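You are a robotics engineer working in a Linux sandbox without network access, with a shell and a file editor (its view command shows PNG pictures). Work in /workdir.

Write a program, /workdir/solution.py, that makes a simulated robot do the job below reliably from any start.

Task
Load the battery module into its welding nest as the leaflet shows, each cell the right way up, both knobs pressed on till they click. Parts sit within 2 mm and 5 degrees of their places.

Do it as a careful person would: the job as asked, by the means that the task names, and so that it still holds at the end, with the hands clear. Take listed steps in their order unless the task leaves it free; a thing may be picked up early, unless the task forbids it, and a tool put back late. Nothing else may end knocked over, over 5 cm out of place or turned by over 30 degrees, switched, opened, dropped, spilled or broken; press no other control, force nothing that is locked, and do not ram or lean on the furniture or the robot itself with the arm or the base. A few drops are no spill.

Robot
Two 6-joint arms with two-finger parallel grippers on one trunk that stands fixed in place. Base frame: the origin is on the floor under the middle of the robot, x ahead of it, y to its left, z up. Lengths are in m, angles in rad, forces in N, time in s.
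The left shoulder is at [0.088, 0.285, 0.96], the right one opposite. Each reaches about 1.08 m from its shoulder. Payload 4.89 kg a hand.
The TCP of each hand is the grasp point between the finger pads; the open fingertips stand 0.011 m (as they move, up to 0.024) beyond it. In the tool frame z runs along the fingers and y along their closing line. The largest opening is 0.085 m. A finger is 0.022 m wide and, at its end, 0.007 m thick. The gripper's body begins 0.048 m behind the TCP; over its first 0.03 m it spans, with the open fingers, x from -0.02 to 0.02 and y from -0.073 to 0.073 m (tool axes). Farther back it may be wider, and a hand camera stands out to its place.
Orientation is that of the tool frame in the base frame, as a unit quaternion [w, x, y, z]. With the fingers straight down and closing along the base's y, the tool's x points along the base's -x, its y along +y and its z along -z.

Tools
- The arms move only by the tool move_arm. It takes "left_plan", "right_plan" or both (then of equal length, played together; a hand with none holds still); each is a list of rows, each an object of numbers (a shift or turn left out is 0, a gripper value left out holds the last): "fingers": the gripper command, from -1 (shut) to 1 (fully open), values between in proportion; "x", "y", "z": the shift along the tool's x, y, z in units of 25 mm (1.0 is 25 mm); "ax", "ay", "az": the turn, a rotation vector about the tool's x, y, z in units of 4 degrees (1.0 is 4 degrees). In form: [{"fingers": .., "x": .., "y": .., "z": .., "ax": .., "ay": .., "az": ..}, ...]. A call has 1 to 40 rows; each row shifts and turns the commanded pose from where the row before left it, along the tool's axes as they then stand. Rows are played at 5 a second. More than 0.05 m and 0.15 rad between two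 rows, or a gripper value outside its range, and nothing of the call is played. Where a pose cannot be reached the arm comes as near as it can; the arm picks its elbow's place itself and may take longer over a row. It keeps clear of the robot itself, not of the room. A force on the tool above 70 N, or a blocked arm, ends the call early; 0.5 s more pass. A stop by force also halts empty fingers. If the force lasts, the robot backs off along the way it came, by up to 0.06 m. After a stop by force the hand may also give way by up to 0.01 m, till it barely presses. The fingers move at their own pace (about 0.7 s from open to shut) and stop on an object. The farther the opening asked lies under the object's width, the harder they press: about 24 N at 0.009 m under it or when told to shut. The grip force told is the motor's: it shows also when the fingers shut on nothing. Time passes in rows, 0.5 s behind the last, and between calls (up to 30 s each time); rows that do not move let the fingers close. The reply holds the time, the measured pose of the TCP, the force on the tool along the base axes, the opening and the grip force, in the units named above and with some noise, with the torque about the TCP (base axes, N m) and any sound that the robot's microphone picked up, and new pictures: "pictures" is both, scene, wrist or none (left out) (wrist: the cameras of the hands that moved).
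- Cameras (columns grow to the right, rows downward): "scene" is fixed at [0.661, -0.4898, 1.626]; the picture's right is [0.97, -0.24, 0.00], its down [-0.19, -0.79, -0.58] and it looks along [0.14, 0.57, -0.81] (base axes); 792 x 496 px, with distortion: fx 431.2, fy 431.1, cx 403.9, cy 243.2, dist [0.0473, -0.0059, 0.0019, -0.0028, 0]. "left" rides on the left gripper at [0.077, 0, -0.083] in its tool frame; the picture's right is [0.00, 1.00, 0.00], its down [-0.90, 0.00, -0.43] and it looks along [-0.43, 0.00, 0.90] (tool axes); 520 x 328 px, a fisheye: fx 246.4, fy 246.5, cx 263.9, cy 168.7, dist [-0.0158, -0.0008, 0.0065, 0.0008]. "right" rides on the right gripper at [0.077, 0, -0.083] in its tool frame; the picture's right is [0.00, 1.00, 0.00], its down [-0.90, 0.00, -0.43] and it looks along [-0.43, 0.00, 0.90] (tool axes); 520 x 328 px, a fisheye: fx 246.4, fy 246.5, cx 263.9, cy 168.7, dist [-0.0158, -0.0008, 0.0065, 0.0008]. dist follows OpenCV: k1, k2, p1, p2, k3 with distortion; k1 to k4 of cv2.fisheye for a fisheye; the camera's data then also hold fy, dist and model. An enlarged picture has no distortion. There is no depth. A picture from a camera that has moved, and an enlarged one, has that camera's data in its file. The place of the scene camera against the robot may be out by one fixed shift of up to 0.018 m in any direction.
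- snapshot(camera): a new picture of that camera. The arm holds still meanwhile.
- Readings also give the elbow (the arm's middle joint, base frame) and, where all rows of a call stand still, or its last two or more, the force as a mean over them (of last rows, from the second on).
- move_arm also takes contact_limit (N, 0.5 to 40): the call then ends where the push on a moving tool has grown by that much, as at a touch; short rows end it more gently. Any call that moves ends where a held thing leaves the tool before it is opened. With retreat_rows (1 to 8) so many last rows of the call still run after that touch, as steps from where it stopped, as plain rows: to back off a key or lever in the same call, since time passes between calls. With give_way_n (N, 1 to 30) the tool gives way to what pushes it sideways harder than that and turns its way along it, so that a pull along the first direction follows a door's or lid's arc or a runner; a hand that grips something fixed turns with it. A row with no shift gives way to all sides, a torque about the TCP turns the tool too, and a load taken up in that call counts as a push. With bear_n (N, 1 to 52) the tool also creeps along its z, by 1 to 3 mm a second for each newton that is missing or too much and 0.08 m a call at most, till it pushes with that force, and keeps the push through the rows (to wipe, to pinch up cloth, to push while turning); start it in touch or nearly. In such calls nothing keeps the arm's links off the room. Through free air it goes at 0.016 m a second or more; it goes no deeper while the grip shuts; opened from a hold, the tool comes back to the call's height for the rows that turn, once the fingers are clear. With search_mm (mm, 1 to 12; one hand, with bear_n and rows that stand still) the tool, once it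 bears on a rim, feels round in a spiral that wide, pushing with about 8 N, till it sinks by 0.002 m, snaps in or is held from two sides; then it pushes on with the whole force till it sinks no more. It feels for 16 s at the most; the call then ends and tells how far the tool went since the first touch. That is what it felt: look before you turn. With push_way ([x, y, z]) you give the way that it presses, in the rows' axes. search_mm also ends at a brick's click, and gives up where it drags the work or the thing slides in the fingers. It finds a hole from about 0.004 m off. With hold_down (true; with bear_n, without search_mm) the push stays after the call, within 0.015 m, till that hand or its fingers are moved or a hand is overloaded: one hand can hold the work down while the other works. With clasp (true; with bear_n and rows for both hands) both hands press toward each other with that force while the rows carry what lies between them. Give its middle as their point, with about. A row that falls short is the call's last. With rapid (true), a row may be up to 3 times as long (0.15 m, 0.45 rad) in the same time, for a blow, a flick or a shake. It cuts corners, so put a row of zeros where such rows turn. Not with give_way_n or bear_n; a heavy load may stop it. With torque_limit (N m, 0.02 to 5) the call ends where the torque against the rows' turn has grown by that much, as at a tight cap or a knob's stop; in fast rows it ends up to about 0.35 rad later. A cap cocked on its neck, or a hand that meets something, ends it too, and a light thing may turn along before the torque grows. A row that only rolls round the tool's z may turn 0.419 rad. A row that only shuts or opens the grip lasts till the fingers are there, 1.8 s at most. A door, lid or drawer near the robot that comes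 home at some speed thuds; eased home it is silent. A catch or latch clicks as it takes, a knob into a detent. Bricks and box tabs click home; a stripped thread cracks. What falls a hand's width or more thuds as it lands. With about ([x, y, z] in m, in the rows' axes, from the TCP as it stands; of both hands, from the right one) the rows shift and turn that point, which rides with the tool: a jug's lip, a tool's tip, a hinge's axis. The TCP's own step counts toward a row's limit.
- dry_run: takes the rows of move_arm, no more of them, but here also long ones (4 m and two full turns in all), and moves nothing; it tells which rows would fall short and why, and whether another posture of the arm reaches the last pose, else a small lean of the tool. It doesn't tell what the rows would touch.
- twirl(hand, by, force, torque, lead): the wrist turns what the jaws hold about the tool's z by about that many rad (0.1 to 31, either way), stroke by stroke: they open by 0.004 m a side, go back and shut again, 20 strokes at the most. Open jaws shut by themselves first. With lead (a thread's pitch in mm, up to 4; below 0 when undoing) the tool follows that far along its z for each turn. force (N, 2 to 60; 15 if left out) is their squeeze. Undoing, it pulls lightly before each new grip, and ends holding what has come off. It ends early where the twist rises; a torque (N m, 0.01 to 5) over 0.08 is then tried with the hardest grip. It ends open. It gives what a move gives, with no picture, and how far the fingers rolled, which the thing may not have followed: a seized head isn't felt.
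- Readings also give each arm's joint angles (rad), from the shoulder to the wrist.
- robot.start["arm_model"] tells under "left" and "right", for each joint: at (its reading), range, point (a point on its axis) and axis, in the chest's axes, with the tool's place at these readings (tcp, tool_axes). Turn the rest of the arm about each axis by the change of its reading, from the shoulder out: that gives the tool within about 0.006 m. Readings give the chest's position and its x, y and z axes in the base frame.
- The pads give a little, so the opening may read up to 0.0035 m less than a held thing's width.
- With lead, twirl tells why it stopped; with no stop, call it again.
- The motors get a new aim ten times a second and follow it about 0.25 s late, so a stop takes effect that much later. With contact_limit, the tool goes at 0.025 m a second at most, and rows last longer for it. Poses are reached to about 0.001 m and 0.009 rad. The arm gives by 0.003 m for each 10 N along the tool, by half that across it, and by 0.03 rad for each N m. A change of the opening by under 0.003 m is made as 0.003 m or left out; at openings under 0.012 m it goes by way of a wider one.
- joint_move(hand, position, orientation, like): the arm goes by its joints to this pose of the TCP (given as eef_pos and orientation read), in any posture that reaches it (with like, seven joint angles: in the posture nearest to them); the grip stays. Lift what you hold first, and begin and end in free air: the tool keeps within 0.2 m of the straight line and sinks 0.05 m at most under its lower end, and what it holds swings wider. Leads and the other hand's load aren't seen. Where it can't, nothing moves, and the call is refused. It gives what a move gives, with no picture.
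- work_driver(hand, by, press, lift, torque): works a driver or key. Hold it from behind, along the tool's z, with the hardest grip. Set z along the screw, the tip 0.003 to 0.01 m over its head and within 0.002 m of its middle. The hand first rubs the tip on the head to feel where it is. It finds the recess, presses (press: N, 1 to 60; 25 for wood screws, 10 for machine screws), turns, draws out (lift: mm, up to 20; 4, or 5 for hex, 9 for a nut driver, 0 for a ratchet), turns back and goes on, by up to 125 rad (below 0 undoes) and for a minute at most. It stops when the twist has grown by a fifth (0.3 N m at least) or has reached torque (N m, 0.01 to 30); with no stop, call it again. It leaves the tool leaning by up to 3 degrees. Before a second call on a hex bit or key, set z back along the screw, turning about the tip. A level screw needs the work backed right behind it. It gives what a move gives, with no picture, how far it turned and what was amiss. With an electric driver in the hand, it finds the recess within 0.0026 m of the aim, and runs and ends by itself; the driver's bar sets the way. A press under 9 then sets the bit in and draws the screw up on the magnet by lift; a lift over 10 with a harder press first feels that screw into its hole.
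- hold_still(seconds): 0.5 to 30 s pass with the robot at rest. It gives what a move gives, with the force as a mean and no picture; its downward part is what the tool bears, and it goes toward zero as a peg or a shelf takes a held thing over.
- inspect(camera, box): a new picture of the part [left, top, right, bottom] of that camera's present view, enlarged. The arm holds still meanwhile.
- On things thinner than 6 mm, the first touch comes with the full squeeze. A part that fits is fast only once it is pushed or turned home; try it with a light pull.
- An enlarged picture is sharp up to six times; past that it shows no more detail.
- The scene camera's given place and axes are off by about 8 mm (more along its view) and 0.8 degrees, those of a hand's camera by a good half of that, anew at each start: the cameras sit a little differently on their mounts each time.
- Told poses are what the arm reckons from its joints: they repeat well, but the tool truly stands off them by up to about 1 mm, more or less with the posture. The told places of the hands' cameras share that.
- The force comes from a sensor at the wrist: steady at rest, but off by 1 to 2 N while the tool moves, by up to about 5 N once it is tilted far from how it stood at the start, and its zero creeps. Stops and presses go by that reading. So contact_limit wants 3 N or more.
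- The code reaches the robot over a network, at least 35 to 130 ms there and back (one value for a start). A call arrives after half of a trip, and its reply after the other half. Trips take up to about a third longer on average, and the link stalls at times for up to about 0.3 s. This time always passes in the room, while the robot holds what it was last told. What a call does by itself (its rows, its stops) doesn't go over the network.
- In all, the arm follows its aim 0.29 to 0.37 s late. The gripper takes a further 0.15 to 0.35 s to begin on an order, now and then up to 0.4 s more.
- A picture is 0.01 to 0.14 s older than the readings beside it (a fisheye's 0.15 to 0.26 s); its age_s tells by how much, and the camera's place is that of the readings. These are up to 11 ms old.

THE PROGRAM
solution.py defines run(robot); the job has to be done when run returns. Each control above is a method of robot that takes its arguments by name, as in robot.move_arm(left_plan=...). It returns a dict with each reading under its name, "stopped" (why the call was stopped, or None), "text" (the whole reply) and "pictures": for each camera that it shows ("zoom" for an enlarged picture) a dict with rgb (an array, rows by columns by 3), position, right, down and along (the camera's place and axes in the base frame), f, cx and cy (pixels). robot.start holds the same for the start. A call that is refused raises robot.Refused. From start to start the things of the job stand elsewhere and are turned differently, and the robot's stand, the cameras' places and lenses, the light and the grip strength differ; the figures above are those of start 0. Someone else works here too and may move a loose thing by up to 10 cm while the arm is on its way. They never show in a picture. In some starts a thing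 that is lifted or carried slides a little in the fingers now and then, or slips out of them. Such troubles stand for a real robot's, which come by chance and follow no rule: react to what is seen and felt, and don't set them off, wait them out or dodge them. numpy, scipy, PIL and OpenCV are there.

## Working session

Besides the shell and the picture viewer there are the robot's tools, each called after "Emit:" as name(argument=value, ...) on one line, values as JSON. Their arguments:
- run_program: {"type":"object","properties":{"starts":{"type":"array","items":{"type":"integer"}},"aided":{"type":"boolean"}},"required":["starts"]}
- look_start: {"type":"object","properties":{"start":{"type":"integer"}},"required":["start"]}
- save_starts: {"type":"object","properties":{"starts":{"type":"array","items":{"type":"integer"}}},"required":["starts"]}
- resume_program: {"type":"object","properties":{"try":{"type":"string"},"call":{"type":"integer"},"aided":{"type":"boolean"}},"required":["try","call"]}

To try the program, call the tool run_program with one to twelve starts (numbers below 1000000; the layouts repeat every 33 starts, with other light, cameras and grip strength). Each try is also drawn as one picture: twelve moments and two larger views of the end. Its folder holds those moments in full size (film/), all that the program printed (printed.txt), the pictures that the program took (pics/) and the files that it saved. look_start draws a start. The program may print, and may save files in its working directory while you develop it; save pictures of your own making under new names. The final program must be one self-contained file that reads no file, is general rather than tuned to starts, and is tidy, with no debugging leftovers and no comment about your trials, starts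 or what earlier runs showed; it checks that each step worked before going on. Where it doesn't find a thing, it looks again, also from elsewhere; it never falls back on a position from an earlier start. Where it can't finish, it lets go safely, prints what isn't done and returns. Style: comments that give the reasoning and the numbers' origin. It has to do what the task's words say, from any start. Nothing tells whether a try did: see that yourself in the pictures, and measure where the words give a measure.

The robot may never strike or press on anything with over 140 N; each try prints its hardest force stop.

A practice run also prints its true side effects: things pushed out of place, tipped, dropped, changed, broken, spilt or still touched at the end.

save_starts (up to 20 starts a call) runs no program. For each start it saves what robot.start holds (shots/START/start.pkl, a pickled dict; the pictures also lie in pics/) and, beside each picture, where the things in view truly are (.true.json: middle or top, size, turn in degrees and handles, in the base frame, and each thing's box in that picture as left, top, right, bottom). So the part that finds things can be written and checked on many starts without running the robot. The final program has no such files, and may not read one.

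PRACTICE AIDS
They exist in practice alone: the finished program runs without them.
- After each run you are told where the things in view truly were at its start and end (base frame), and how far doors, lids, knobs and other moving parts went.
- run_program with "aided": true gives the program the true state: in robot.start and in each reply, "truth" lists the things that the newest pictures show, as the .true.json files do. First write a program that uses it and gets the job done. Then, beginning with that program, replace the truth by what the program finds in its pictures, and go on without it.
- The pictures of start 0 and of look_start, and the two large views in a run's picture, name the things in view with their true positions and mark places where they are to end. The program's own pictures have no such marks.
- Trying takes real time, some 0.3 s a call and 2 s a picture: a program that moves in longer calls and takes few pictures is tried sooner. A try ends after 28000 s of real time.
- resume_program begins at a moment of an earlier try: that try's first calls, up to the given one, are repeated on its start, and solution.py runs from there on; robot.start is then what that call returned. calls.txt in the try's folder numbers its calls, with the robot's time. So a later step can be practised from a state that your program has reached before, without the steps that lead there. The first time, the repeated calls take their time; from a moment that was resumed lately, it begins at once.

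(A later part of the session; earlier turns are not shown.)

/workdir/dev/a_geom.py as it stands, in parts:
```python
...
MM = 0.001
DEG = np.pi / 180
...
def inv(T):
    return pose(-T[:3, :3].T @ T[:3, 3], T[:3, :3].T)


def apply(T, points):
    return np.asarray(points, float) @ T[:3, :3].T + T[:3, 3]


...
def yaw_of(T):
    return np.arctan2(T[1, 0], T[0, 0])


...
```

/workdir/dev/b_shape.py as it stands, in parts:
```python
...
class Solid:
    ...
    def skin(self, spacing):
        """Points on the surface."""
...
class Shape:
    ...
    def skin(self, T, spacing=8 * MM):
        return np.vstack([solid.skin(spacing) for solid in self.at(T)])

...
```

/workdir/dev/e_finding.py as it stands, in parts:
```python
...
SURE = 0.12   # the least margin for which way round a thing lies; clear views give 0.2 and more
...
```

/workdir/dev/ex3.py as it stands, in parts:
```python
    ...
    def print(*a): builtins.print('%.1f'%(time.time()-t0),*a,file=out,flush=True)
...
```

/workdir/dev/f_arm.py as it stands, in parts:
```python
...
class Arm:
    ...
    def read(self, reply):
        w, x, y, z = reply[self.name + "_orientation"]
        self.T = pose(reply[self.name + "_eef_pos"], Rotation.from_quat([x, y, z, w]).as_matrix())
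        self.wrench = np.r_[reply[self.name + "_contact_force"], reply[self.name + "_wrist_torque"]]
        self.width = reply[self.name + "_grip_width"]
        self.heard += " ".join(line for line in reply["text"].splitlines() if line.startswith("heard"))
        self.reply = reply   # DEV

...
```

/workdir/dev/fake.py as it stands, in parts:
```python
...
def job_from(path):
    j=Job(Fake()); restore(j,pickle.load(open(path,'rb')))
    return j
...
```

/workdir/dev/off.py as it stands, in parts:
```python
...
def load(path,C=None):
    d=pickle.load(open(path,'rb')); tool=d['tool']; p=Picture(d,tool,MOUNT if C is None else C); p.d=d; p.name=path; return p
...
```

```bash
cd /workdir; cat dev/e_finding.py
```

```text
# ----------------------------------------------------------------------------------------------
# Finding things: a colour pattern on a chart of the table proposes places, the edges confirm them.
# ----------------------------------------------------------------------------------------------

GRID = 2 * MM
CHART_X, CHART_Y = np.arange(0.5, 1.22, GRID), np.arange(-0.74, 0.74, GRID)   # as far as the arms reach


def tints(colours):
    """How surely (0 to 1) each colour is one of the job's. Shares of the sum don't mind shadows."""
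    r, g, b = np.moveaxis(colours / (colours.sum(axis=-1, keepdims=True) + 0.1), -1, 0)
    red = ramp(r + b - 2 * g, 0.18, 0.32) * ramp(r - b, 0.1, 0.2)
    blue = ramp(b - r, 0.12, 0.24)
    return {"red": red, "blue": blue, "cell": np.maximum(red, blue), "warm": ramp(r - b, 0.1, 0.22) * (1 - red), "green": ramp(2 * g - r - b, 0.12, 0.28),
            "dark": ramp(colours.max(axis=-1), 0.58, 0.42),
            "black": ramp(colours.max(axis=-1), 0.34, 0.2)}


def evidence(picture, tint):
    if tint == "shade":   # darker than its surroundings: holes, and the shadow line at the foot of a grey thing
        grey = picture.image.max(axis=2)
        return ramp(1 - grey / (cv2.GaussianBlur(grey, (0, 0), 7) + 0.02), 0.02, 0.2)
    return tints(picture.image)[tint]


def chart(pictures, tint, level, screens=()):
    """A tint at one height over the table (rows y, columns x), and where it was seen at all."""
    x, y = np.meshgrid(np.float32(CHART_X), np.float32(CHART_Y))
    total, weight = np.zeros((2,) + x.shape, np.float32)
    plane = np.array([[GRID, 0, CHART_X[0]], [0, GRID, CHART_Y[0]], [0, 0, level], [0, 0, 1]])
    for p in pictures:
        H = np.array([[p.focal, 0, p.centre[0]], [0, p.focal, p.centre[1]], [0, 0, 1]]) @ (inv(p.T) @ plane)[:3]
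        free, shown = (cv2.warpPerspective(image, H, x.shape[::-1], flags=cv2.INTER_LINEAR | cv2.WARP_INVERSE_MAP)
                       for image in (p.free(screens, level), cv2.blur(evidence(p, tint), (3, 3))))
        slant = ((x - p.eye[0]) ** 2 + (y - p.eye[1]) ** 2) / (p.eye[2] - level) ** 2
        w = free / (0.3 + slant) ** 2   # steep views weigh most
        total += w * shown
        weight += w
    return total / (weight + 1e-3), weight > 0.1


def table_top(pictures):
    """Which of the chart is table, and where its front edge is: the floor around it is dark."""
    floor = chart(pictures, "dark", TABLE)[0]
    columns = (floor[np.abs(CHART_Y) < 0.3].mean(axis=0) > 0.45) & (CHART_X < 0.7)
    front = CHART_X[columns].max(initial=CHART_X[0]) + GRID
    rows = floor[:, (CHART_X > front) & (CHART_X < front + 0.35)].mean(axis=1) > 0.7
    return np.outer(~rows, CHART_X > front), front


def spot(x, y):
    return block(x, y, (-50, 50))


def dot(x, y, radius):
    return drum(x, y, radius, (-50, 50))


def distance(points, solids):
    return np.min([solid.distance(points) for solid in solids] + [np.ones(len(points))], axis=0)


def overlaps(shape, T, solids):
    """Whether the upper half of a thing would lie inside other things (the foot of a cell may: in the tray)."""
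    body = shape.solids[0].at(T)
    points = body.grown(-min(3 * MM, body.half.min() / 2)).skin(8 * MM)
    return (distance(points[points[:, 2] >= body.T[2, 3] - 1e-6], solids) < 0).mean() > 0.12


def confirm(shape, guess, pictures, spread, screens, tries=4):
    """The better fit of those in the two pictures that show the place best."""
    points = apply(guess, shape.edges[:, :3])
    merit = np.array([p.visible(points, screens).mean() ** 2 / np.linalg.norm(p.eye - guess[:3, 3]) for p in pictures])
    return max((search(shape, guess, [pictures[i]], spread, 5.5 * MM, screens, tries)
                for i in np.argsort(-merit)[:2] if merit[i] >= 0.3 * merit.max()), key=lambda f: f.merit)


class Pattern:
    """How a resting thing looks from above: spots of a tint at some height, with a rim that lacks the tint."""

    def __init__(self, shape, tint, level, spots, turns, rests=(np.eye(4),), spread=(4, 1, 0.3, 4), tries=4):
        self.shape, self.tint, self.level, self.spots = shape, tint, level * MM, spots
        self.turns, self.rests, self.spread, self.tries = np.asarray(turns) * DEG, rests, spread, tries
        self.size = int(max(np.linalg.norm(s.T[:2, 3]) + np.linalg.norm(s.half[:2]) for s in spots) / GRID) + 4

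    def template(self, yaw):
        x, y = np.meshgrid(*[np.arange(-self.size, self.size + 1) * GRID] * 2)
        points = apply(spin(EZ, -yaw), np.c_[x.ravel(), y.ravel(), 0 * x.ravel()])
        d = distance(points, self.spots).reshape(x.shape) / GRID
        on = np.clip(0.5 - d, 0, 1)
        rim = np.clip(3.5 - d, 0, 1) - on
        return np.float32(on / on.sum() - rim / rim.sum())

    def proposals(self, pictures, screens, area, ground):
        """Poses on a ground of this height where the pattern shows, the clearest first."""
        shown, seen = chart(pictures, self.tint, ground + self.level, screens)
        # What is wider than 80 mm both ways is the floor or other furniture, not a part.
        wide = cv2.morphologyEx(np.maximum(shown, ~seen), cv2.MORPH_OPEN, np.ones((41, 41), np.uint8))
        shown = np.maximum(shown - wide, 0) * area
        scores = np.array([cv2.filter2D(shown, -1, self.template(a), borderType=cv2.BORDER_CONSTANT) for a in self.turns])
        best, which = scores.max(axis=0), scores.argmax(axis=0)
        while best.max() > 0.15:
            row, column = np.unravel_index(best.argmax(), best.shape)
            yield flat(CHART_X[column], CHART_Y[row], ground, self.turns[which[row, column]])
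            cv2.circle(best, (int(column), int(row)), self.size // 2 + 1, 0, -1)

    def find(self, pictures, known, wanted, area, ground=TABLE):
        """The best fits, up to so many, that overlap neither each other nor the known solids."""
        found, fits = [], []
        for guess in itertools.islice(self.proposals(pictures, known, area, ground), wanted + 5):
            fits += [confirm(self.shape, guess @ rest, pictures, doubt(*self.spread, rest[2, :3]), known, self.tries)
                     for rest in self.rests]
            found, taken = [], list(known)
            for fit in sorted(fits, key=lambda f: -f.merit):
                if len(found) < wanted and fit.score > 0.55 and fit.merit > 0.4 and not overlaps(self.shape, fit.T, taken):
                    found.append(fit)
                    taken += self.shape.at(fit.T)
            if sum(f.merit > 0.72 for f in found) == wanted:
                break
        return found


HALF_TURN, FACING_ROBOT = np.arange(-180, 0, 4), np.arange(-130, -49, 2)
LONG_PART = [spot((-92, 92), (-28, 28))]
LEANING = (7, 6, 8, 4)   # long parts lie on the table, on the 10 mm rails, or aslant on both
# Large things come first: what they cover is no longer taken for something small of the same colour.
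PATTERNS = [
    Pattern(NEST, "red", 15, [spot((x - 10, x + 10), (-7, 7)) for x in COLUMNS[::2]], FACING_ROBOT,
            [shift(0, 39 * MM, NEST_THICKNESS)]),
    Pattern(LEAFLET, "red", 18, [spot((x - 7, x + 7), (-5, 5)) for x in (-37.4, 0, 37.4)], FACING_ROBOT,
            [shift(-100 * MM, -8 * MM, 3 * MM) @ spin(EX, 60.5 * DEG)], (5, 3, 2, 3)),
    Pattern(PLATE, "green", 12, LONG_PART, HALF_TURN, [shift(z=8 * MM)], LEANING, 16),
    Pattern(UPPER, "warm", 20, LONG_PART, HALF_TURN, [shift(z=8 * MM)], LEANING, 16),
    Pattern(LOWER, "dark", 24, LONG_PART, HALF_TURN, [shift(z=6 * MM)], LEANING, 30),
    Pattern(MASK, "shade", 20, [dot(x, y, 4) for x, y in POCKETS + [(x, 0) for x in POSTS]], HALF_TURN, spread=(5, 4, 3, 5)),
    Pattern(CELL, "red", 67, [dot(0, 0, 11)], [0], spread=(5, 1, 1, 1)),
    Pattern(BRIDGE, "warm", 2, [spot((-24, 24), (-24, 24))], np.arange(0, 90, 6)),
    Pattern(TERMINAL, "warm", 2, [spot((-11, 11), (-24, 24))], np.arange(0, 180, 6)),
    Pattern(KNOB, "black", 14, [dot(0, 0, 11.5)], [0], spread=(5, 1, 1, 1)),
]
# How things may lie that have fallen, on the table or on other things.
FALLEN = [
    Pattern(CELL, "cell", 11, [spot((-35, 35), (-10.5, 10.5))], HALF_TURN, [turned @ lying(CELL) for turned in EITHER_WAY],
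            (5, 6, 10, 4), 10),
    Pattern(CELL, "red", 67, [dot(0, 0, 11)], [0], spread=(5, 2, 3, 1), tries=10),
    Pattern(CELL, "blue", 67, [dot(0, 0, 11)], [0], [upside_down(CELL)], (5, 2, 3, 1), 10),
]
# The tray and the rails are screwed down with the nest, so they are looked for beside it.
BESIDE_NEST = {TRAY: flat(-0.275, 0.02, -NEST_THICKNESS), RAILS: flat(0.27, -0.005, -NEST_THICKNESS, np.pi / 2)}
NUMBERS = {CELL: 10, BRIDGE: 2, KNOB: 2}   # of all else there is one
SURE = 0.12   # the least margin for which way round a thing lies; clear views give 0.2 and more


def clarity(shape, T, pictures, screens):
    """How clearly the pictures show the shape's faint edges (walls, ridge) where this pose puts them."""
    edges = shape.edges[shape.edges[:, 15] == 3]
    points, across = apply(T, edges[:, :3]), edges[:, 6:9] @ T[:3, :3].T
    contrasts = []
    for picture in pictures:
        seen = picture.visible(points, screens)
        if seen.mean() > 0.5:
            u = picture.pixels(points[seen])
            normal = unit(picture.pixels(points[seen] + 1e-4 * across[seen]) - u)
            profile = picture.sample(u[:, None] + np.linspace(-2, 2, 5)[None, :, None] * normal[:, None])
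            change = np.linalg.norm(profile.max(axis=1) - profile.min(axis=1), axis=1)
            contrasts.append(np.median(change / profile.sum(axis=2).mean(axis=1)))
    return np.mean(contrasts) if contrasts else 0.0


def overhang(shape, T, pictures, screens):
    """Whether copper shows (+) or not (-) where this pose has the terminal's tab stand out past its foot."""
    foot, tab = shape.at(T)
    points = Solid(tab.T, np.maximum(tab.half - 1.5 * MM, 0)).skin(2 * MM)
    total = 0.0
    for picture in pictures:
        beyond = picture.eye + 1.5 * (points - picture.eye)
        seen = picture.visible(points, screens) & ~foot.grown(np.array([1.2, 1.2, 0]) * MM).hides(picture.eye, beyond)
        if seen.any():
            total += (tints(picture.colours(points[seen]))["warm"] - 0.5).sum() / len(points)
    return total


def which_way(fit, pictures, screens):
    """The fit's pose or its twin, and by what margin the pictures prefer it."""
    shape, picture = fit.shape, fit.sets[0].picture
    if shape.twin is None:
        return fit.T, np.inf
    poses = [fit.T, Fit(shape, fit.T @ shape.twin, [picture], doubt(2, 0.3, 0.3, 2), 2 * MM, screens).T]
    scores = [(overhang if shape is TERMINAL else clarity)(shape, T, pictures, screens) for T in poses]
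    return poses[np.argmax(scores)], abs(scores[0] - scores[1])


class Thing:
    def __init__(self, shape, T, state):
        self.shape, self.T = shape, T
        self.state = state   # fixed, loose, held or placed
        self.safe = False   # known to be within reach when its turn comes
        self.certainty = np.inf   # how clearly it was seen which way round it lies

    @property
    def solids(self):
        return self.shape.at(self.T)

    @property
    def spread(self):
        """How far off a close look may find it. A thing that stands level on the table has its height from that."""
        level = abs(self.T[2, 2]) > np.cos((0.5 if self.shape in LONG_PARTS else 3.5) * DEG)
        return doubt(4, 0.7, 0.3, 4) if level and self.shape.skin(self.T, 1)[:, 2].min() < TABLE + 3 * MM else doubt(4, 3, 3, 3)

    def matches(self, T, place, angle):
        """Whether the outline at T is this thing's, whichever way round it lies."""
        twins = [np.eye(4)] if self.shape.twin is None else [np.eye(4), self.shape.twin]
        steps = [offset(self.T @ turned @ twin, T) for turned in self.shape.turns for twin in twins]
        return any(np.linalg.norm(step[:3]) < place and np.linalg.norm(step[3:]) < angle for step in steps)


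class Bench:
    """All that is known to be on the table."""

    def __init__(self):
        self.things, self.front = [], CHART_X[0]

    def of(self, shape, *states):
        return [t for t in self.things if t.shape is shape and (not states or t.state in states)]

    @property
    def nest(self):
        return self.of(NEST)[0].T

    @property
    def loose(self):
        return [t for t in self.things if t.state == "loose"]

    def on_nest(self, thing):
        """Whether a thing lies where the module is built."""
        return block((-100, 100), (-36, 36), (-2, 200)).at(self.nest).distance(thing.shape.skin(thing.T)).min() < 0

    def by_nest(self, thing):
        """Whether a thing is so near that the stack may be in the hand's way."""
        return NEST.solids[0].at(self.nest).distance(thing.shape.skin(thing.T)).min() < 0.14

    def solids(self, *but):
        return [solid for t in self.things if t.state != "held" and t not in but for solid in t.solids]

    def stack(self):
        """The nest with the long parts that are in it, as one shape."""
        stack = Shape("stack")
        for t in self.of(NEST) + [t for t in self.things if t.state == "placed" and t.shape in LONG_PARTS]:
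            stack.include(t.shape, (inv(self.nest) @ t.T)[2, 3])
        return stack

    def missing(self, shape):
        return NUMBERS.get(shape, 1) - len(self.of(shape))

    @property
    def incomplete(self):
        return any(self.missing(pattern.shape) for pattern in PATTERNS)

    def take_stock(self, pictures):
        """Finds all loose things anew, and the fixtures that aren't known yet."""
        table, self.front = table_top(pictures)
        before, self.things = self.loose, [t for t in self.things if t.state != "loose"]
        for pattern in PATTERNS:
            if pattern.shape is CELL and self.of(NEST):   # the long parts that cover the rails are known by now
                self.find_beside_nest(pictures)
            self.find(pattern, pictures, table, TABLE)
        if self.of(NEST):
            on_nest = np.hypot(CHART_X - self.nest[0, 3], (CHART_Y[:, None] - self.nest[1, 3]) / 2) < 0.07
            # The table; the nest, tray and flat parts; the lower frame, the cells and the mask in the nest.
            for ground, area in ((0, table), (16, table), (39, on_nest), (89, on_nest), (110, on_nest)):
                for pattern in FALLEN:
                    self.find(pattern, pictures, area, TABLE + ground * MM)
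        for thing in self.loose:
            self.settle(thing, pictures)
            for old in before:   # of a thing that hasn't moved, it may be known already which way round it lies
                if old.certainty > thing.certainty and old.shape is thing.shape and old.matches(thing.T, 6 * MM, 6 * DEG):
                    thing.T, thing.certainty = old.T, old.certainty

    def settle(self, thing, pictures):
        """A long part with nothing under it lies flat on the table, which one view alone hardly shows."""
        level, others = flat(*thing.T[:2, 3], TABLE, yaw_of(thing.T)), self.solids(thing)
        if thing.shape in LONG_PARTS and tilt_of(thing.T) < 10 * DEG and distance(thing.shape.skin(level), others).min() > 0:
            free, flush = (confirm(thing.shape, T, pictures, spread, others, 0)
                           for T, spread in ((thing.T, thing.spread), (level, doubt(4, 0.7, 0.2, 3))))
            if flush.score > free.score - 0.12:
                thing.T = flush.T

    def find(self, pattern, pictures, area, ground):
        shape, known = pattern.shape, self.solids()
        for fit in pattern.find(pictures, known, self.missing(shape), area, ground) if self.missing(shape) else ():
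            thing = Thing(shape, fit.T, "fixed" if shape in (NEST, LEAFLET) else "loose")
            thing.T, thing.certainty = which_way(fit, pictures, known)
            self.things.append(thing)
            note("found", shape.name, where(thing.T), "score %.2f merit %.2f sure %.2f" % (fit.score, fit.merit, thing.certainty))   # DEV

    def find_beside_nest(self, pictures):
        for shape, place in BESIDE_NEST.items():
            if self.missing(shape):
                fit = confirm(shape, self.nest @ place, pictures, doubt(4, 0.5, 0.1, 1), self.solids())
                if fit.score > 0.4:
                    self.things.append(Thing(shape, fit.T, "fixed"))
                    note("found", shape.name, where(fit.T), "score %.2f merit %.2f" % (fit.score, fit.merit))   # DEV
```

```bash
cd /workdir; ls shots/6 shots/6/pics; python3 -c "
import json
d=json.load(open('shots/6/pics/000_scene.true.json'))
print(type(d)); 
for t in (d if isinstance(d,list) else d.get('things',d)): print(t)
" | cut -c1-250; grep -h found runs/019_start39/log.txt | cut -c1-150; cat dev/lab.py; cat dev/z_dev.py
```

```text
shots/6:
pics
start.pkl

shots/6/pics:
000_left.json
000_left.png
000_left.true.json
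000_right.json
000_right.png
000_right.true.json
000_scene.json
000_scene.png
000_scene.true.json
<class 'dict'>
{'name': 'insulating plate', 'centre': [0.731, -0.428, 0.752], 'size': [0.184, 0.056, 0.004], 'yaw': -92.0, 'tilt': 0, 'foot_top_z': [0.75, 0.754], 'box': [531, 274, 602, 303]}
{'name': 'lower cell frame', 'centre': [0.933, -0.325, 0.776], 'size': [0.184, 0.056, 0.058], 'yaw': -98.0, 'tilt': 5, 'foot_top_z': [0.74, 0.812], 'box': [474, 156, 578, 200]}
{'name': 'upper cell frame', 'centre': [0.826, -0.41, 0.758], 'size': [0.184, 0.056, 0.016], 'yaw': -90.0, 'tilt': 0, 'foot_top_z': [0.75, 0.766], 'box': [520, 217, 585, 250]}
{'name': 'battery cell', 'centre': [0.828, 0.239, 0.775], 'size': [0.021, 0.021, 0.07], 'yaw': -90.0, 'tilt': 0, 'foot_top_z': [0.74, 0.81], 'box': [203, 209, 224, 230]}
{'name': 'battery cell', 'centre': [1.024, 0.262, 0.775], 'size': [0.021, 0.021, 0.07], 'yaw': 57.0, 'tilt': 0, 'foot_top_z': [0.74, 0.81], 'box': [201, 106, 223, 132]}
{'name': 'battery cell', 'centre': [0.828, 0.187, 0.775], 'size': [0.021, 0.021, 0.07], 'yaw': -90.0, 'tilt': 0, 'foot_top_z': [0.74, 0.81], 'box': [232, 210, 253, 230]}
{'name': 'battery cell', 'centre': [0.882, 0.187, 0.775], 'size': [0.021, 0.021, 0.07], 'yaw': -90.0, 'tilt': 0, 'foot_top_z': [0.74, 0.81], 'box': [235, 181, 255, 202]}
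{'name': 'battery cell', 'centre': [0.828, 0.135, 0.775], 'size': [0.021, 0.021, 0.07], 'yaw': -90.0, 'tilt': 0, 'foot_top_z': [0.74, 0.81], 'box': [262, 211, 281, 231]}
{'name': 'battery cell', 'centre': [0.882, 0.135, 0.775], 'size': [0.021, 0.021, 0.07], 'yaw': -90.0, 'tilt': 0, 'foot_top_z': [0.74, 0.81], 'box': [265, 182, 283, 203]}
{'name': 'battery cell', 'centre': [0.828, 0.083, 0.775], 'size': [0.021, 0.021, 0.07], 'yaw': -90.0, 'tilt': 0, 'foot_top_z': [0.74, 0.81], 'box': [292, 212, 309, 231]}
{'name': 'battery cell', 'centre': [0.882, 0.083, 0.775], 'size': [0.021, 0.021, 0.07], 'yaw': -90.0, 'tilt': 0, 'foot_top_z': [0.74, 0.81], 'box': [295, 183, 311, 204]}
{'name': 'battery cell', 'centre': [0.781, -0.016, 0.775], 'size': [0.021, 0.021, 0.07], 'yaw': -112.0, 'tilt': 0, 'foot_top_z': [0.74, 0.81], 'box': [347, 239, 362, 259]}
{'name': 'battery cell', 'centre': [0.882, 0.031, 0.775], 'size': [0.021, 0.021, 0.07], 'yaw': -90.0, 'tilt': 0, 'foot_top_z': [0.74, 0.81], 'box': [324, 183, 339, 204]}
{'name': 'bridge bus bar', 'centre': [0.735, -0.149, 0.746], 'size': [0.048, 0.048, 0.012], 'yaw': 37.0, 'tilt': 0, 'foot_top_z': [0.74, 0.752], 'box': [409, 262, 446, 298]}
{'name': 'bridge bus bar', 'centre': [0.634, -0.088, 0.746], 'size': [0.048, 0.048, 0.012], 'yaw': -67.0, 'tilt': 0, 'foot_top_z': [0.74, 0.752], 'box': [375, 318, 410, 353]}
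{'name': 'terminal bus bar', 'centre': [1.017, 0.027, 0.746], 'size': [0.022, 0.048, 0.013], 'yaw': 70.0, 'tilt': 0, 'foot_top_z': [0.74, 0.753], 'box': [329, 121, 350, 147]}
  34 c28 t38 found nest (835.1 -140.4 755.1) yaw -89.9 tilt 0.0 score 0.94 merit 0.94 sure inf
  38 c28 t38 found leaflet (1015.5 -253.5 743.1) yaw -83.1 tilt 60.7 score 0.98 merit 0.94 sure inf
  42 c28 t38 found insulating plate (731.1 -427.6 749.8) yaw -91.8 tilt 0.6 score 1.00 merit 1.00 sure inf
  47 c28 t38 found upper cell frame (825.9 -410.4 750.3) yaw -89.9 tilt 2.3 score 0.95 merit 0.95 sure 0.20
  58 c28 t38 found lower cell frame (933.4 -327.4 746.3) yaw -97.9 tilt 4.2 score 0.75 merit 0.74 sure inf
  62 c28 t38 found welding mask (729.5 188.8 740.4) yaw -100.9 tilt 0.5 score 0.85 merit 0.85 sure inf
  63 c28 t38 found cell tray (856.3 136.4 740.1) yaw -90.0 tilt 0.0 score 0.76 merit 0.76
  63 c28 t38 found rails (829.9 -409.3 740.1) yaw 0.2 tilt 0.0 score 0.98 merit 0.67
  83 c28 t38 found battery cell (1026.0 262.2 740.0) yaw -0.0 tilt 0.0 score 0.81 merit 0.81 sure inf
  83 c28 t38 found battery cell (782.6 -16.4 740.0) yaw -0.0 tilt 0.1 score 0.79 merit 0.79 sure inf
  83 c28 t38 found battery cell (883.0 31.7 740.0) yaw -0.0 tilt 0.1 score 0.84 merit 0.70 sure inf
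  83 c28 t38 found battery cell (829.2 238.9 740.0) yaw -0.0 tilt 0.1 score 0.79 merit 0.65 sure inf
  83 c28 t38 found battery cell (883.3 186.8 740.0) yaw -0.0 tilt 0.1 score 0.79 merit 0.65 sure inf
  83 c28 t38 found battery cell (883.1 82.7 740.0) yaw 0.0 tilt 0.1 score 0.79 merit 0.65 sure inf
  83 c28 t38 found battery cell (829.1 186.8 740.0) yaw -0.0 tilt 0.1 score 0.78 merit 0.64 sure inf
  83 c28 t38 found battery cell (828.9 82.7 740.0) yaw -0.0 tilt 0.0 score 0.78 merit 0.64 sure inf
  83 c28 t38 found battery cell (829.1 134.9 740.0) yaw -0.0 tilt 0.1 score 0.76 merit 0.63 sure inf
  83 c28 t38 found battery cell (883.3 134.8 740.0) yaw -0.0 tilt 0.1 score 0.75 merit 0.62 sure inf
  85 c28 t38 found bridge bus bar (734.2 -148.1 739.9) yaw 37.5 tilt 0.0 score 1.00 merit 1.00 sure 0.23
  85 c28 t38 found bridge bus bar (632.4 -87.0 739.9) yaw 113.0 tilt 0.0 score 0.95 merit 0.95 sure 0.16
  88 c28 t38 found terminal bus bar (1016.5 27.5 740.0) yaw 70.7 tilt 0.0 score 0.92 merit 0.85 sure 0.25
  90 c28 t38 found knob (720.7 -239.8 740.0) yaw -0.0 tilt 0.0 score 0.90 merit 0.90 sure inf
  90 c28 t38 found knob (703.4 -290.3 740.0) yaw -0.0 tilt 0.1 score 0.90 merit 0.90 sure inf
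# offline helpers on run folders
exec(open('/workdir/dev/fake.py').read().split("if __name__")[0])
import glob, re
from PIL import Image
def R(r): return glob.glob('/workdir/runs/%03d_*'%r)[0] if isinstance(r,int) else glob.glob('/workdir/runs/'+r+'*')[0]
def pic(r,n,mount=None,white=0):
    d=pickle.load(open(R(r)+'/meta/%04d.pkl'%n,'rb')); d['rgb']=cv2.imdecode(np.frombuffer(d['jpg'],np.uint8),1)
    f=R(r)+'/pics/%03d_zoom.png'%n
    if os.path.exists(f):
        a=np.array(Image.open(f).convert('RGB'))
        if a.shape==d['rgb'].shape and np.abs(a.astype(float)-d['rgb']).mean()<5: d['rgb']=a
    w=d['width']; sc=[s.at(d['tool']).grown(1.2*MM) for s in finger_solids(w)+linkage_solids(w)+PALM]
    p=Picture(d,d['tool'],d['mount'] if mount is None else mount,sc,d['white'] if white==0 else white); p.number=n; p.d=d; return p
def fitrec(r,n,label): 
    d=pickle.load(open(R(r)+'/meta/%04d_%s.fit'%(n,label),'rb')); d['shape']=_SHAPES.get(d['shape']); return d
def overlay(p,items,scale=1,screens=(),gamma=0.7):
    im=np.clip(np.maximum(p.image,0)**gamma*200,0,255).astype(np.uint8)
    im=cv2.resize(im,None,fx=scale,fy=scale,interpolation=cv2.INTER_CUBIC) if scale!=1 else im.copy()
    for shape,T in items:
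        m=Matches(p,shape,T,0.7*MM,screens)
        if not m.count: continue
        u=p.pixels(apply(T,m.point)); ok=m.found&(np.abs(m.miss(T))<0.3*MM+0.5*m.pixel)
        for a,o in zip(u,ok): cv2.circle(im,tuple(int(round(v*16)) for v in (a+0.5)*scale-0.5),18,(0,255,0) if o else (255,0,255),-1,cv2.LINE_AA,4)
    return im
def crop(p,shape,T,size=400,screens=(),pad=1.25,draw=True):
    u=p.pixels(shape.skin(T,1)); c=(u.min(0)+u.max(0))/2; h=(u.max(0)-u.min(0)).max()/2*pad; k=size/2/h
    im=overlay(p,[(shape,T)]*draw,k,screens); M=np.float32([[1,0,size/2-c[0]*k],[0,1,size/2-c[1]*k]]); return cv2.warpAffine(im,M,(size,size))
def show(ims,cols,out='/workdir/view/a.png'):
    h=max(i.shape[0] for i in ims);w=max(i.shape[1] for i in ims)
    W=np.zeros((h*((len(ims)+cols-1)//cols),w*cols,3),np.uint8)
    for k,i in enumerate(ims): W[(k//cols)*h:(k//cols)*h+i.shape[0],(k%cols)*w:(k%cols)*w+i.shape[1]]=i
    Image.fromarray(W).save(out)
def surveys(r):
    """lists of picture numbers that precede each take_stock"""
    L=open(R(r)+'/log.txt').read(); ends=sorted({int(c) for c in re.findall(r' c(\d+) t\d+ found',L)})
    ns=sorted(int(os.path.basename(f)[:4]) for f in glob.glob(R(r)+'/meta/*.pkl'))
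    return [[n for n in ns if n<=e][-8:] for e in ends]


# ---- development only ----
import pickle, time, base64, os
RESUME = None
STOP_AT = None
_T0 = time.time()
_S = dict(calls=0, t=0.0, pics=0, log=None, start=None)


def note(*a):
    if _S['log'] is None:
        _S['log'] = open('log.txt', 'w')
    print('%4d c%d t%.0f' % (time.time() - _T0, _S['calls'], _S['t']), *a, file=_S['log'], flush=True)


def where(T):
    return '(%.1f %.1f %.1f) yaw %.1f tilt %.1f' % (*(T[:3, 3] / MM), yaw_of(T) / DEG, tilt_of(T) / DEG)


def step_text(s):
    return '[%.1f %.1f %.1f | %.2f %.2f %.2f]' % (*(s[:3] / MM), *(s[3:] / DEG))


def grip_text(s):
    T = s.tool()
    return 'G(%.0f %.0f %.0f) pitch %.0f heading %.0f open %.0f gap %.1f cost %.2f+%.2f' % (
        *(s.grip.G[:3, 3] / MM), np.arcsin(np.clip(T[2, 0], -1, 1)) / DEG, yaw_of(T) / DEG, s.grip.opening / MM, s.gap / MM, s.grip.cost, s.cost)


class _Watch:
    def __init__(self, robot):
        self._robot, self.start, self.Refused = robot, robot.start, robot.Refused
        if RESUME:
            saved = pickle.loads(base64.b64decode(RESUME))
            self.start = {**robot.start, **saved['start']}
            _S['calls'] = saved['calls']
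        _S['start'] = {k: self.start[k] for k in ('arm_model', 'chest position')}
        _S['start']['pictures'] = {h: {k: (np.zeros(v.shape[:2] + (0,)) if k == 'rgb' else v) for k, v in self.start['pictures'][h].items()} for h in ('left', 'right')}

    def __getattr__(self, name):
        def call(**kw):
            reply = getattr(self._robot, name)(**kw)
            _S['calls'] += 1
            _S['t'] = reply.get('t', _S['t'])
            return reply
        return call


def watch(robot):
    return _Watch(robot)


def note_move(arm, rows, limits):
    r, h = arm.reply, arm.name
    known = ('t:', 'left_', 'right_', 'chest', 'left joints', 'right joints')
    extra = ' / '.join(l for l in r['text'].splitlines() if l.strip() and not l.startswith(known))
    note('  ', h[0], '%dr' % rows, limits or '', '(%.1f %.1f %.1f)' % tuple(arm.T[:3, 3] / MM), 'err', step_text(offset(arm.aim, arm.T)),
         'F', r[h + '_contact_force'], 'M', r[h + '_wrist_torque'], 'w %.1f' % (arm.width / MM), r[h + '_finger_force'], extra[:400], 'STOP' if r['stopped'] else '')


def note_picture(arm, picture, reply):
    d = reply['pictures']['zoom']
    picture.number = _S['calls']
    os.makedirs('meta', exist_ok=True)
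    pickle.dump(dict(f=d['f'], cx=d['cx'], cy=d['cy'], tool=picture.tool, mount=picture.mount, white=picture.white, width=arm.width, hand=arm.name,
                     jpg=cv2.imencode('.jpg', np.asarray(d['rgb']), [cv2.IMWRITE_JPEG_QUALITY, 97])[1].tobytes()), open('meta/%04d.pkl' % picture.number, 'wb'))


def note_fit(label, fit, guess):
    sets = getattr(fit, 'sets', [])
    note('fit', label, fit.shape.name, 'score %.2f merit %.2f n %d' % (fit.score, fit.merit, fit.count), 'moved', step_text(offset(guess, fit.T)),
         'err', step_text(np.minimum(fit.error, 1)), where(fit.T), 'pics', [m.picture.number for m in sets])
    os.makedirs('fits', exist_ok=True)
    for m in sets:
        p = m.picture
        im = np.clip(np.maximum(p.image, 0) ** 0.7 * 200, 0, 255).astype(np.uint8)
        ok = m.found & (np.abs(m.miss(fit.T)) < 0.3 * MM + 0.5 * m.pixel)
        for a, o in zip(p.pixels(apply(fit.T, m.point)), ok):
            cv2.circle(im, tuple(int(round(v * 16)) for v in a), 18, (0, 255, 0) if o else (255, 0, 255), -1, cv2.LINE_AA, 4)
        cv2.putText(im, '%d %s %.2f' % (p.number, label, fit.score), (4, 16), 0, 0.55, (255, 255, 0), 2)
        cv2.imwrite('fits/%04d_%s.jpg' % (p.number, label), im[..., ::-1])
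    pickle.dump(dict(shape=fit.shape.name, T=fit.T, guess=guess, pics=[m.picture.number for m in sets]), open('meta/%04d_%s.fit' % (_S['calls'], label), 'wb'))


_SHAPES = {s.name: s for s in (NEST, LEAFLET, TRAY, RAILS, PLATE, LOWER, UPPER, MASK, BRIDGE, TERMINAL, CELL, KNOB)}


def checkpoint(job):
    b = job.bench
    state = dict(calls=_S['calls'], start=_S['start'], front=b.front, things=[(t.shape.name, t.T, t.state, t.certainty) for t in b.things],
                 arms=[dict(mount=a.mount, white=a.white, nest=a.nest, T=a.T) for a in job.arms],
                 plus=[p.T[2, 2] > 0 for p in job.places[2:7]], placed=[b.things.index(p.thing) if p.thing else None for p in job.places])
    os.makedirs('meta', exist_ok=True)
    pickle.dump(state, open('meta/%04d.state' % _S['calls'], 'wb'))
    todo = [i for i, p in enumerate(job.places) if not p.thing]
    note('=== checkpoint', job.places[todo[0]].name if todo else 'end')
    if STOP_AT is not None and todo and todo[0] >= STOP_AT:
        raise Impasse('dev stop')


def restore(job, state=None):
    if not RESUME and not state:
        return False
    state = state or pickle.loads(base64.b64decode(RESUME))
    job.bench.front = state['front']
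    job.bench.things = []
    for name, T, s, c in state['things']:
        job.bench.things.append(Thing(_SHAPES[name], T, s))
        job.bench.things[-1].certainty = c
    for a, d in zip(job.arms, state['arms']):
        a.__dict__.update({k: v for k, v in d.items() if k != 'T' or not RESUME})
    job.places = places(state['plus'])
    for p, i in zip(job.places, state['placed']):
        p.thing = None if i is None else job.bench.things[i]
    return True
```

```bash
cd /workdir; cat > dev/cmp.py <<'E'
# compare the last survey state of run folders with the truth of shots/(start mod 33)
exec(open('/workdir/dev/lab.py').read())
import json
def truth(n):
    out=[]
    for f in glob.glob('/workdir/shots/%d/pics/*.true.json'%(n%33)):
        d=json.load(open(f)); d=d if isinstance(d,list) else d.get('things',d)
        for t in d:
            if 'centre' in t and not any(o['name']==t['name'] and np.allclose(o['centre'],t['centre'],atol=.002) for o in out): out.append(t)
    return out
for r in sorted(glob.glob('/workdir/runs/'+sys.argv[1]+'*')):
    n=int(r.split('start')[-1]); f=sorted(glob.glob(r+'/meta/*.state'))
    if not f: print(n,'no state'); continue
    j=job_from(f[0]); worst=(0,''); bad=[]
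    for t in truth(n):
        c=[th for th in j.bench.things if th.shape.name==t['name']]
        if not c: bad.append('MISSING '+t['name']); continue
        mid=lambda th:(lambda s:(s.min(0)+s.max(0))/2)(apply(inv(th.T),th.shape.skin(th.T,1)))
        th=min(c,key=lambda th:np.linalg.norm(apply(th.T,mid(th))-t['centre'])); d=np.linalg.norm(apply(th.T,mid(th))-t['centre'])/MM
        worst=max(worst,(d,t['name']))
        per={'upper cell frame':360,'terminal bus bar':360,'bridge bus bar':180,'battery cell':0,'knob':0}.get(t['name'],180)
        if per:
            e=(yaw_of(th.T)/DEG-t['yaw']+per/2)%per-per/2
            if abs(e)>4: bad.append('%s yaw %.0f sure %.2f'%(t['name'],e,th.certainty))
    print(n,'calls',os.path.basename(f[0]),'worst %.1f %s'%worst,bad,'unsure:',[(t.shape.name,round(t.certainty,2)) for t in j.bench.things if t.certainty<SURE], 'incomplete' if j.bench.incomplete else '')
E
export OPENBLAS_NUM_THREADS=1; python3 dev/cmp.py 019
```

```text
33 calls 0041.state worst 1.9 battery cell ['terminal bus bar yaw 179 sure 0.00'] unsure: [('terminal bus bar', 0.0)] 
37 calls 0041.state worst 2.0 upper cell frame [] unsure: [('terminal bus bar', 0.0)] 
38 calls 0041.state worst 1.7 insulating plate [] unsure: [('terminal bus bar', 0.0)] 
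39 calls 0041.state worst 2.0 battery cell [] unsure: [] 
40 calls 0041.state worst 1.5 upper cell frame ['terminal bus bar yaw 180 sure 0.00'] unsure: [('terminal bus bar', 0.0)] 
41 calls 0041.state worst 1.7 battery cell [] unsure: [] 
42 calls 0041.state worst 1.8 terminal bus bar ['terminal bus bar yaw -180 sure 0.00'] unsure: [('terminal bus bar', 0.0)] 
44 calls 0041.state worst 2.3 lower cell frame ['terminal bus bar yaw 180 sure 0.00'] unsure: [('terminal bus bar', 0.0)] 
45 calls 0041.state worst 2.7 upper cell frame ['terminal bus bar yaw 180 sure 0.00'] unsure: [('terminal bus bar', 0.0)] 
46 calls 0041.state worst 2.0 upper cell frame [] unsure: [] 
47 calls 0041.state worst 2.2 lower cell frame [] unsure: [] 
49 calls 0041.state worst 3.2 upper cell frame [] unsure: [] 
```

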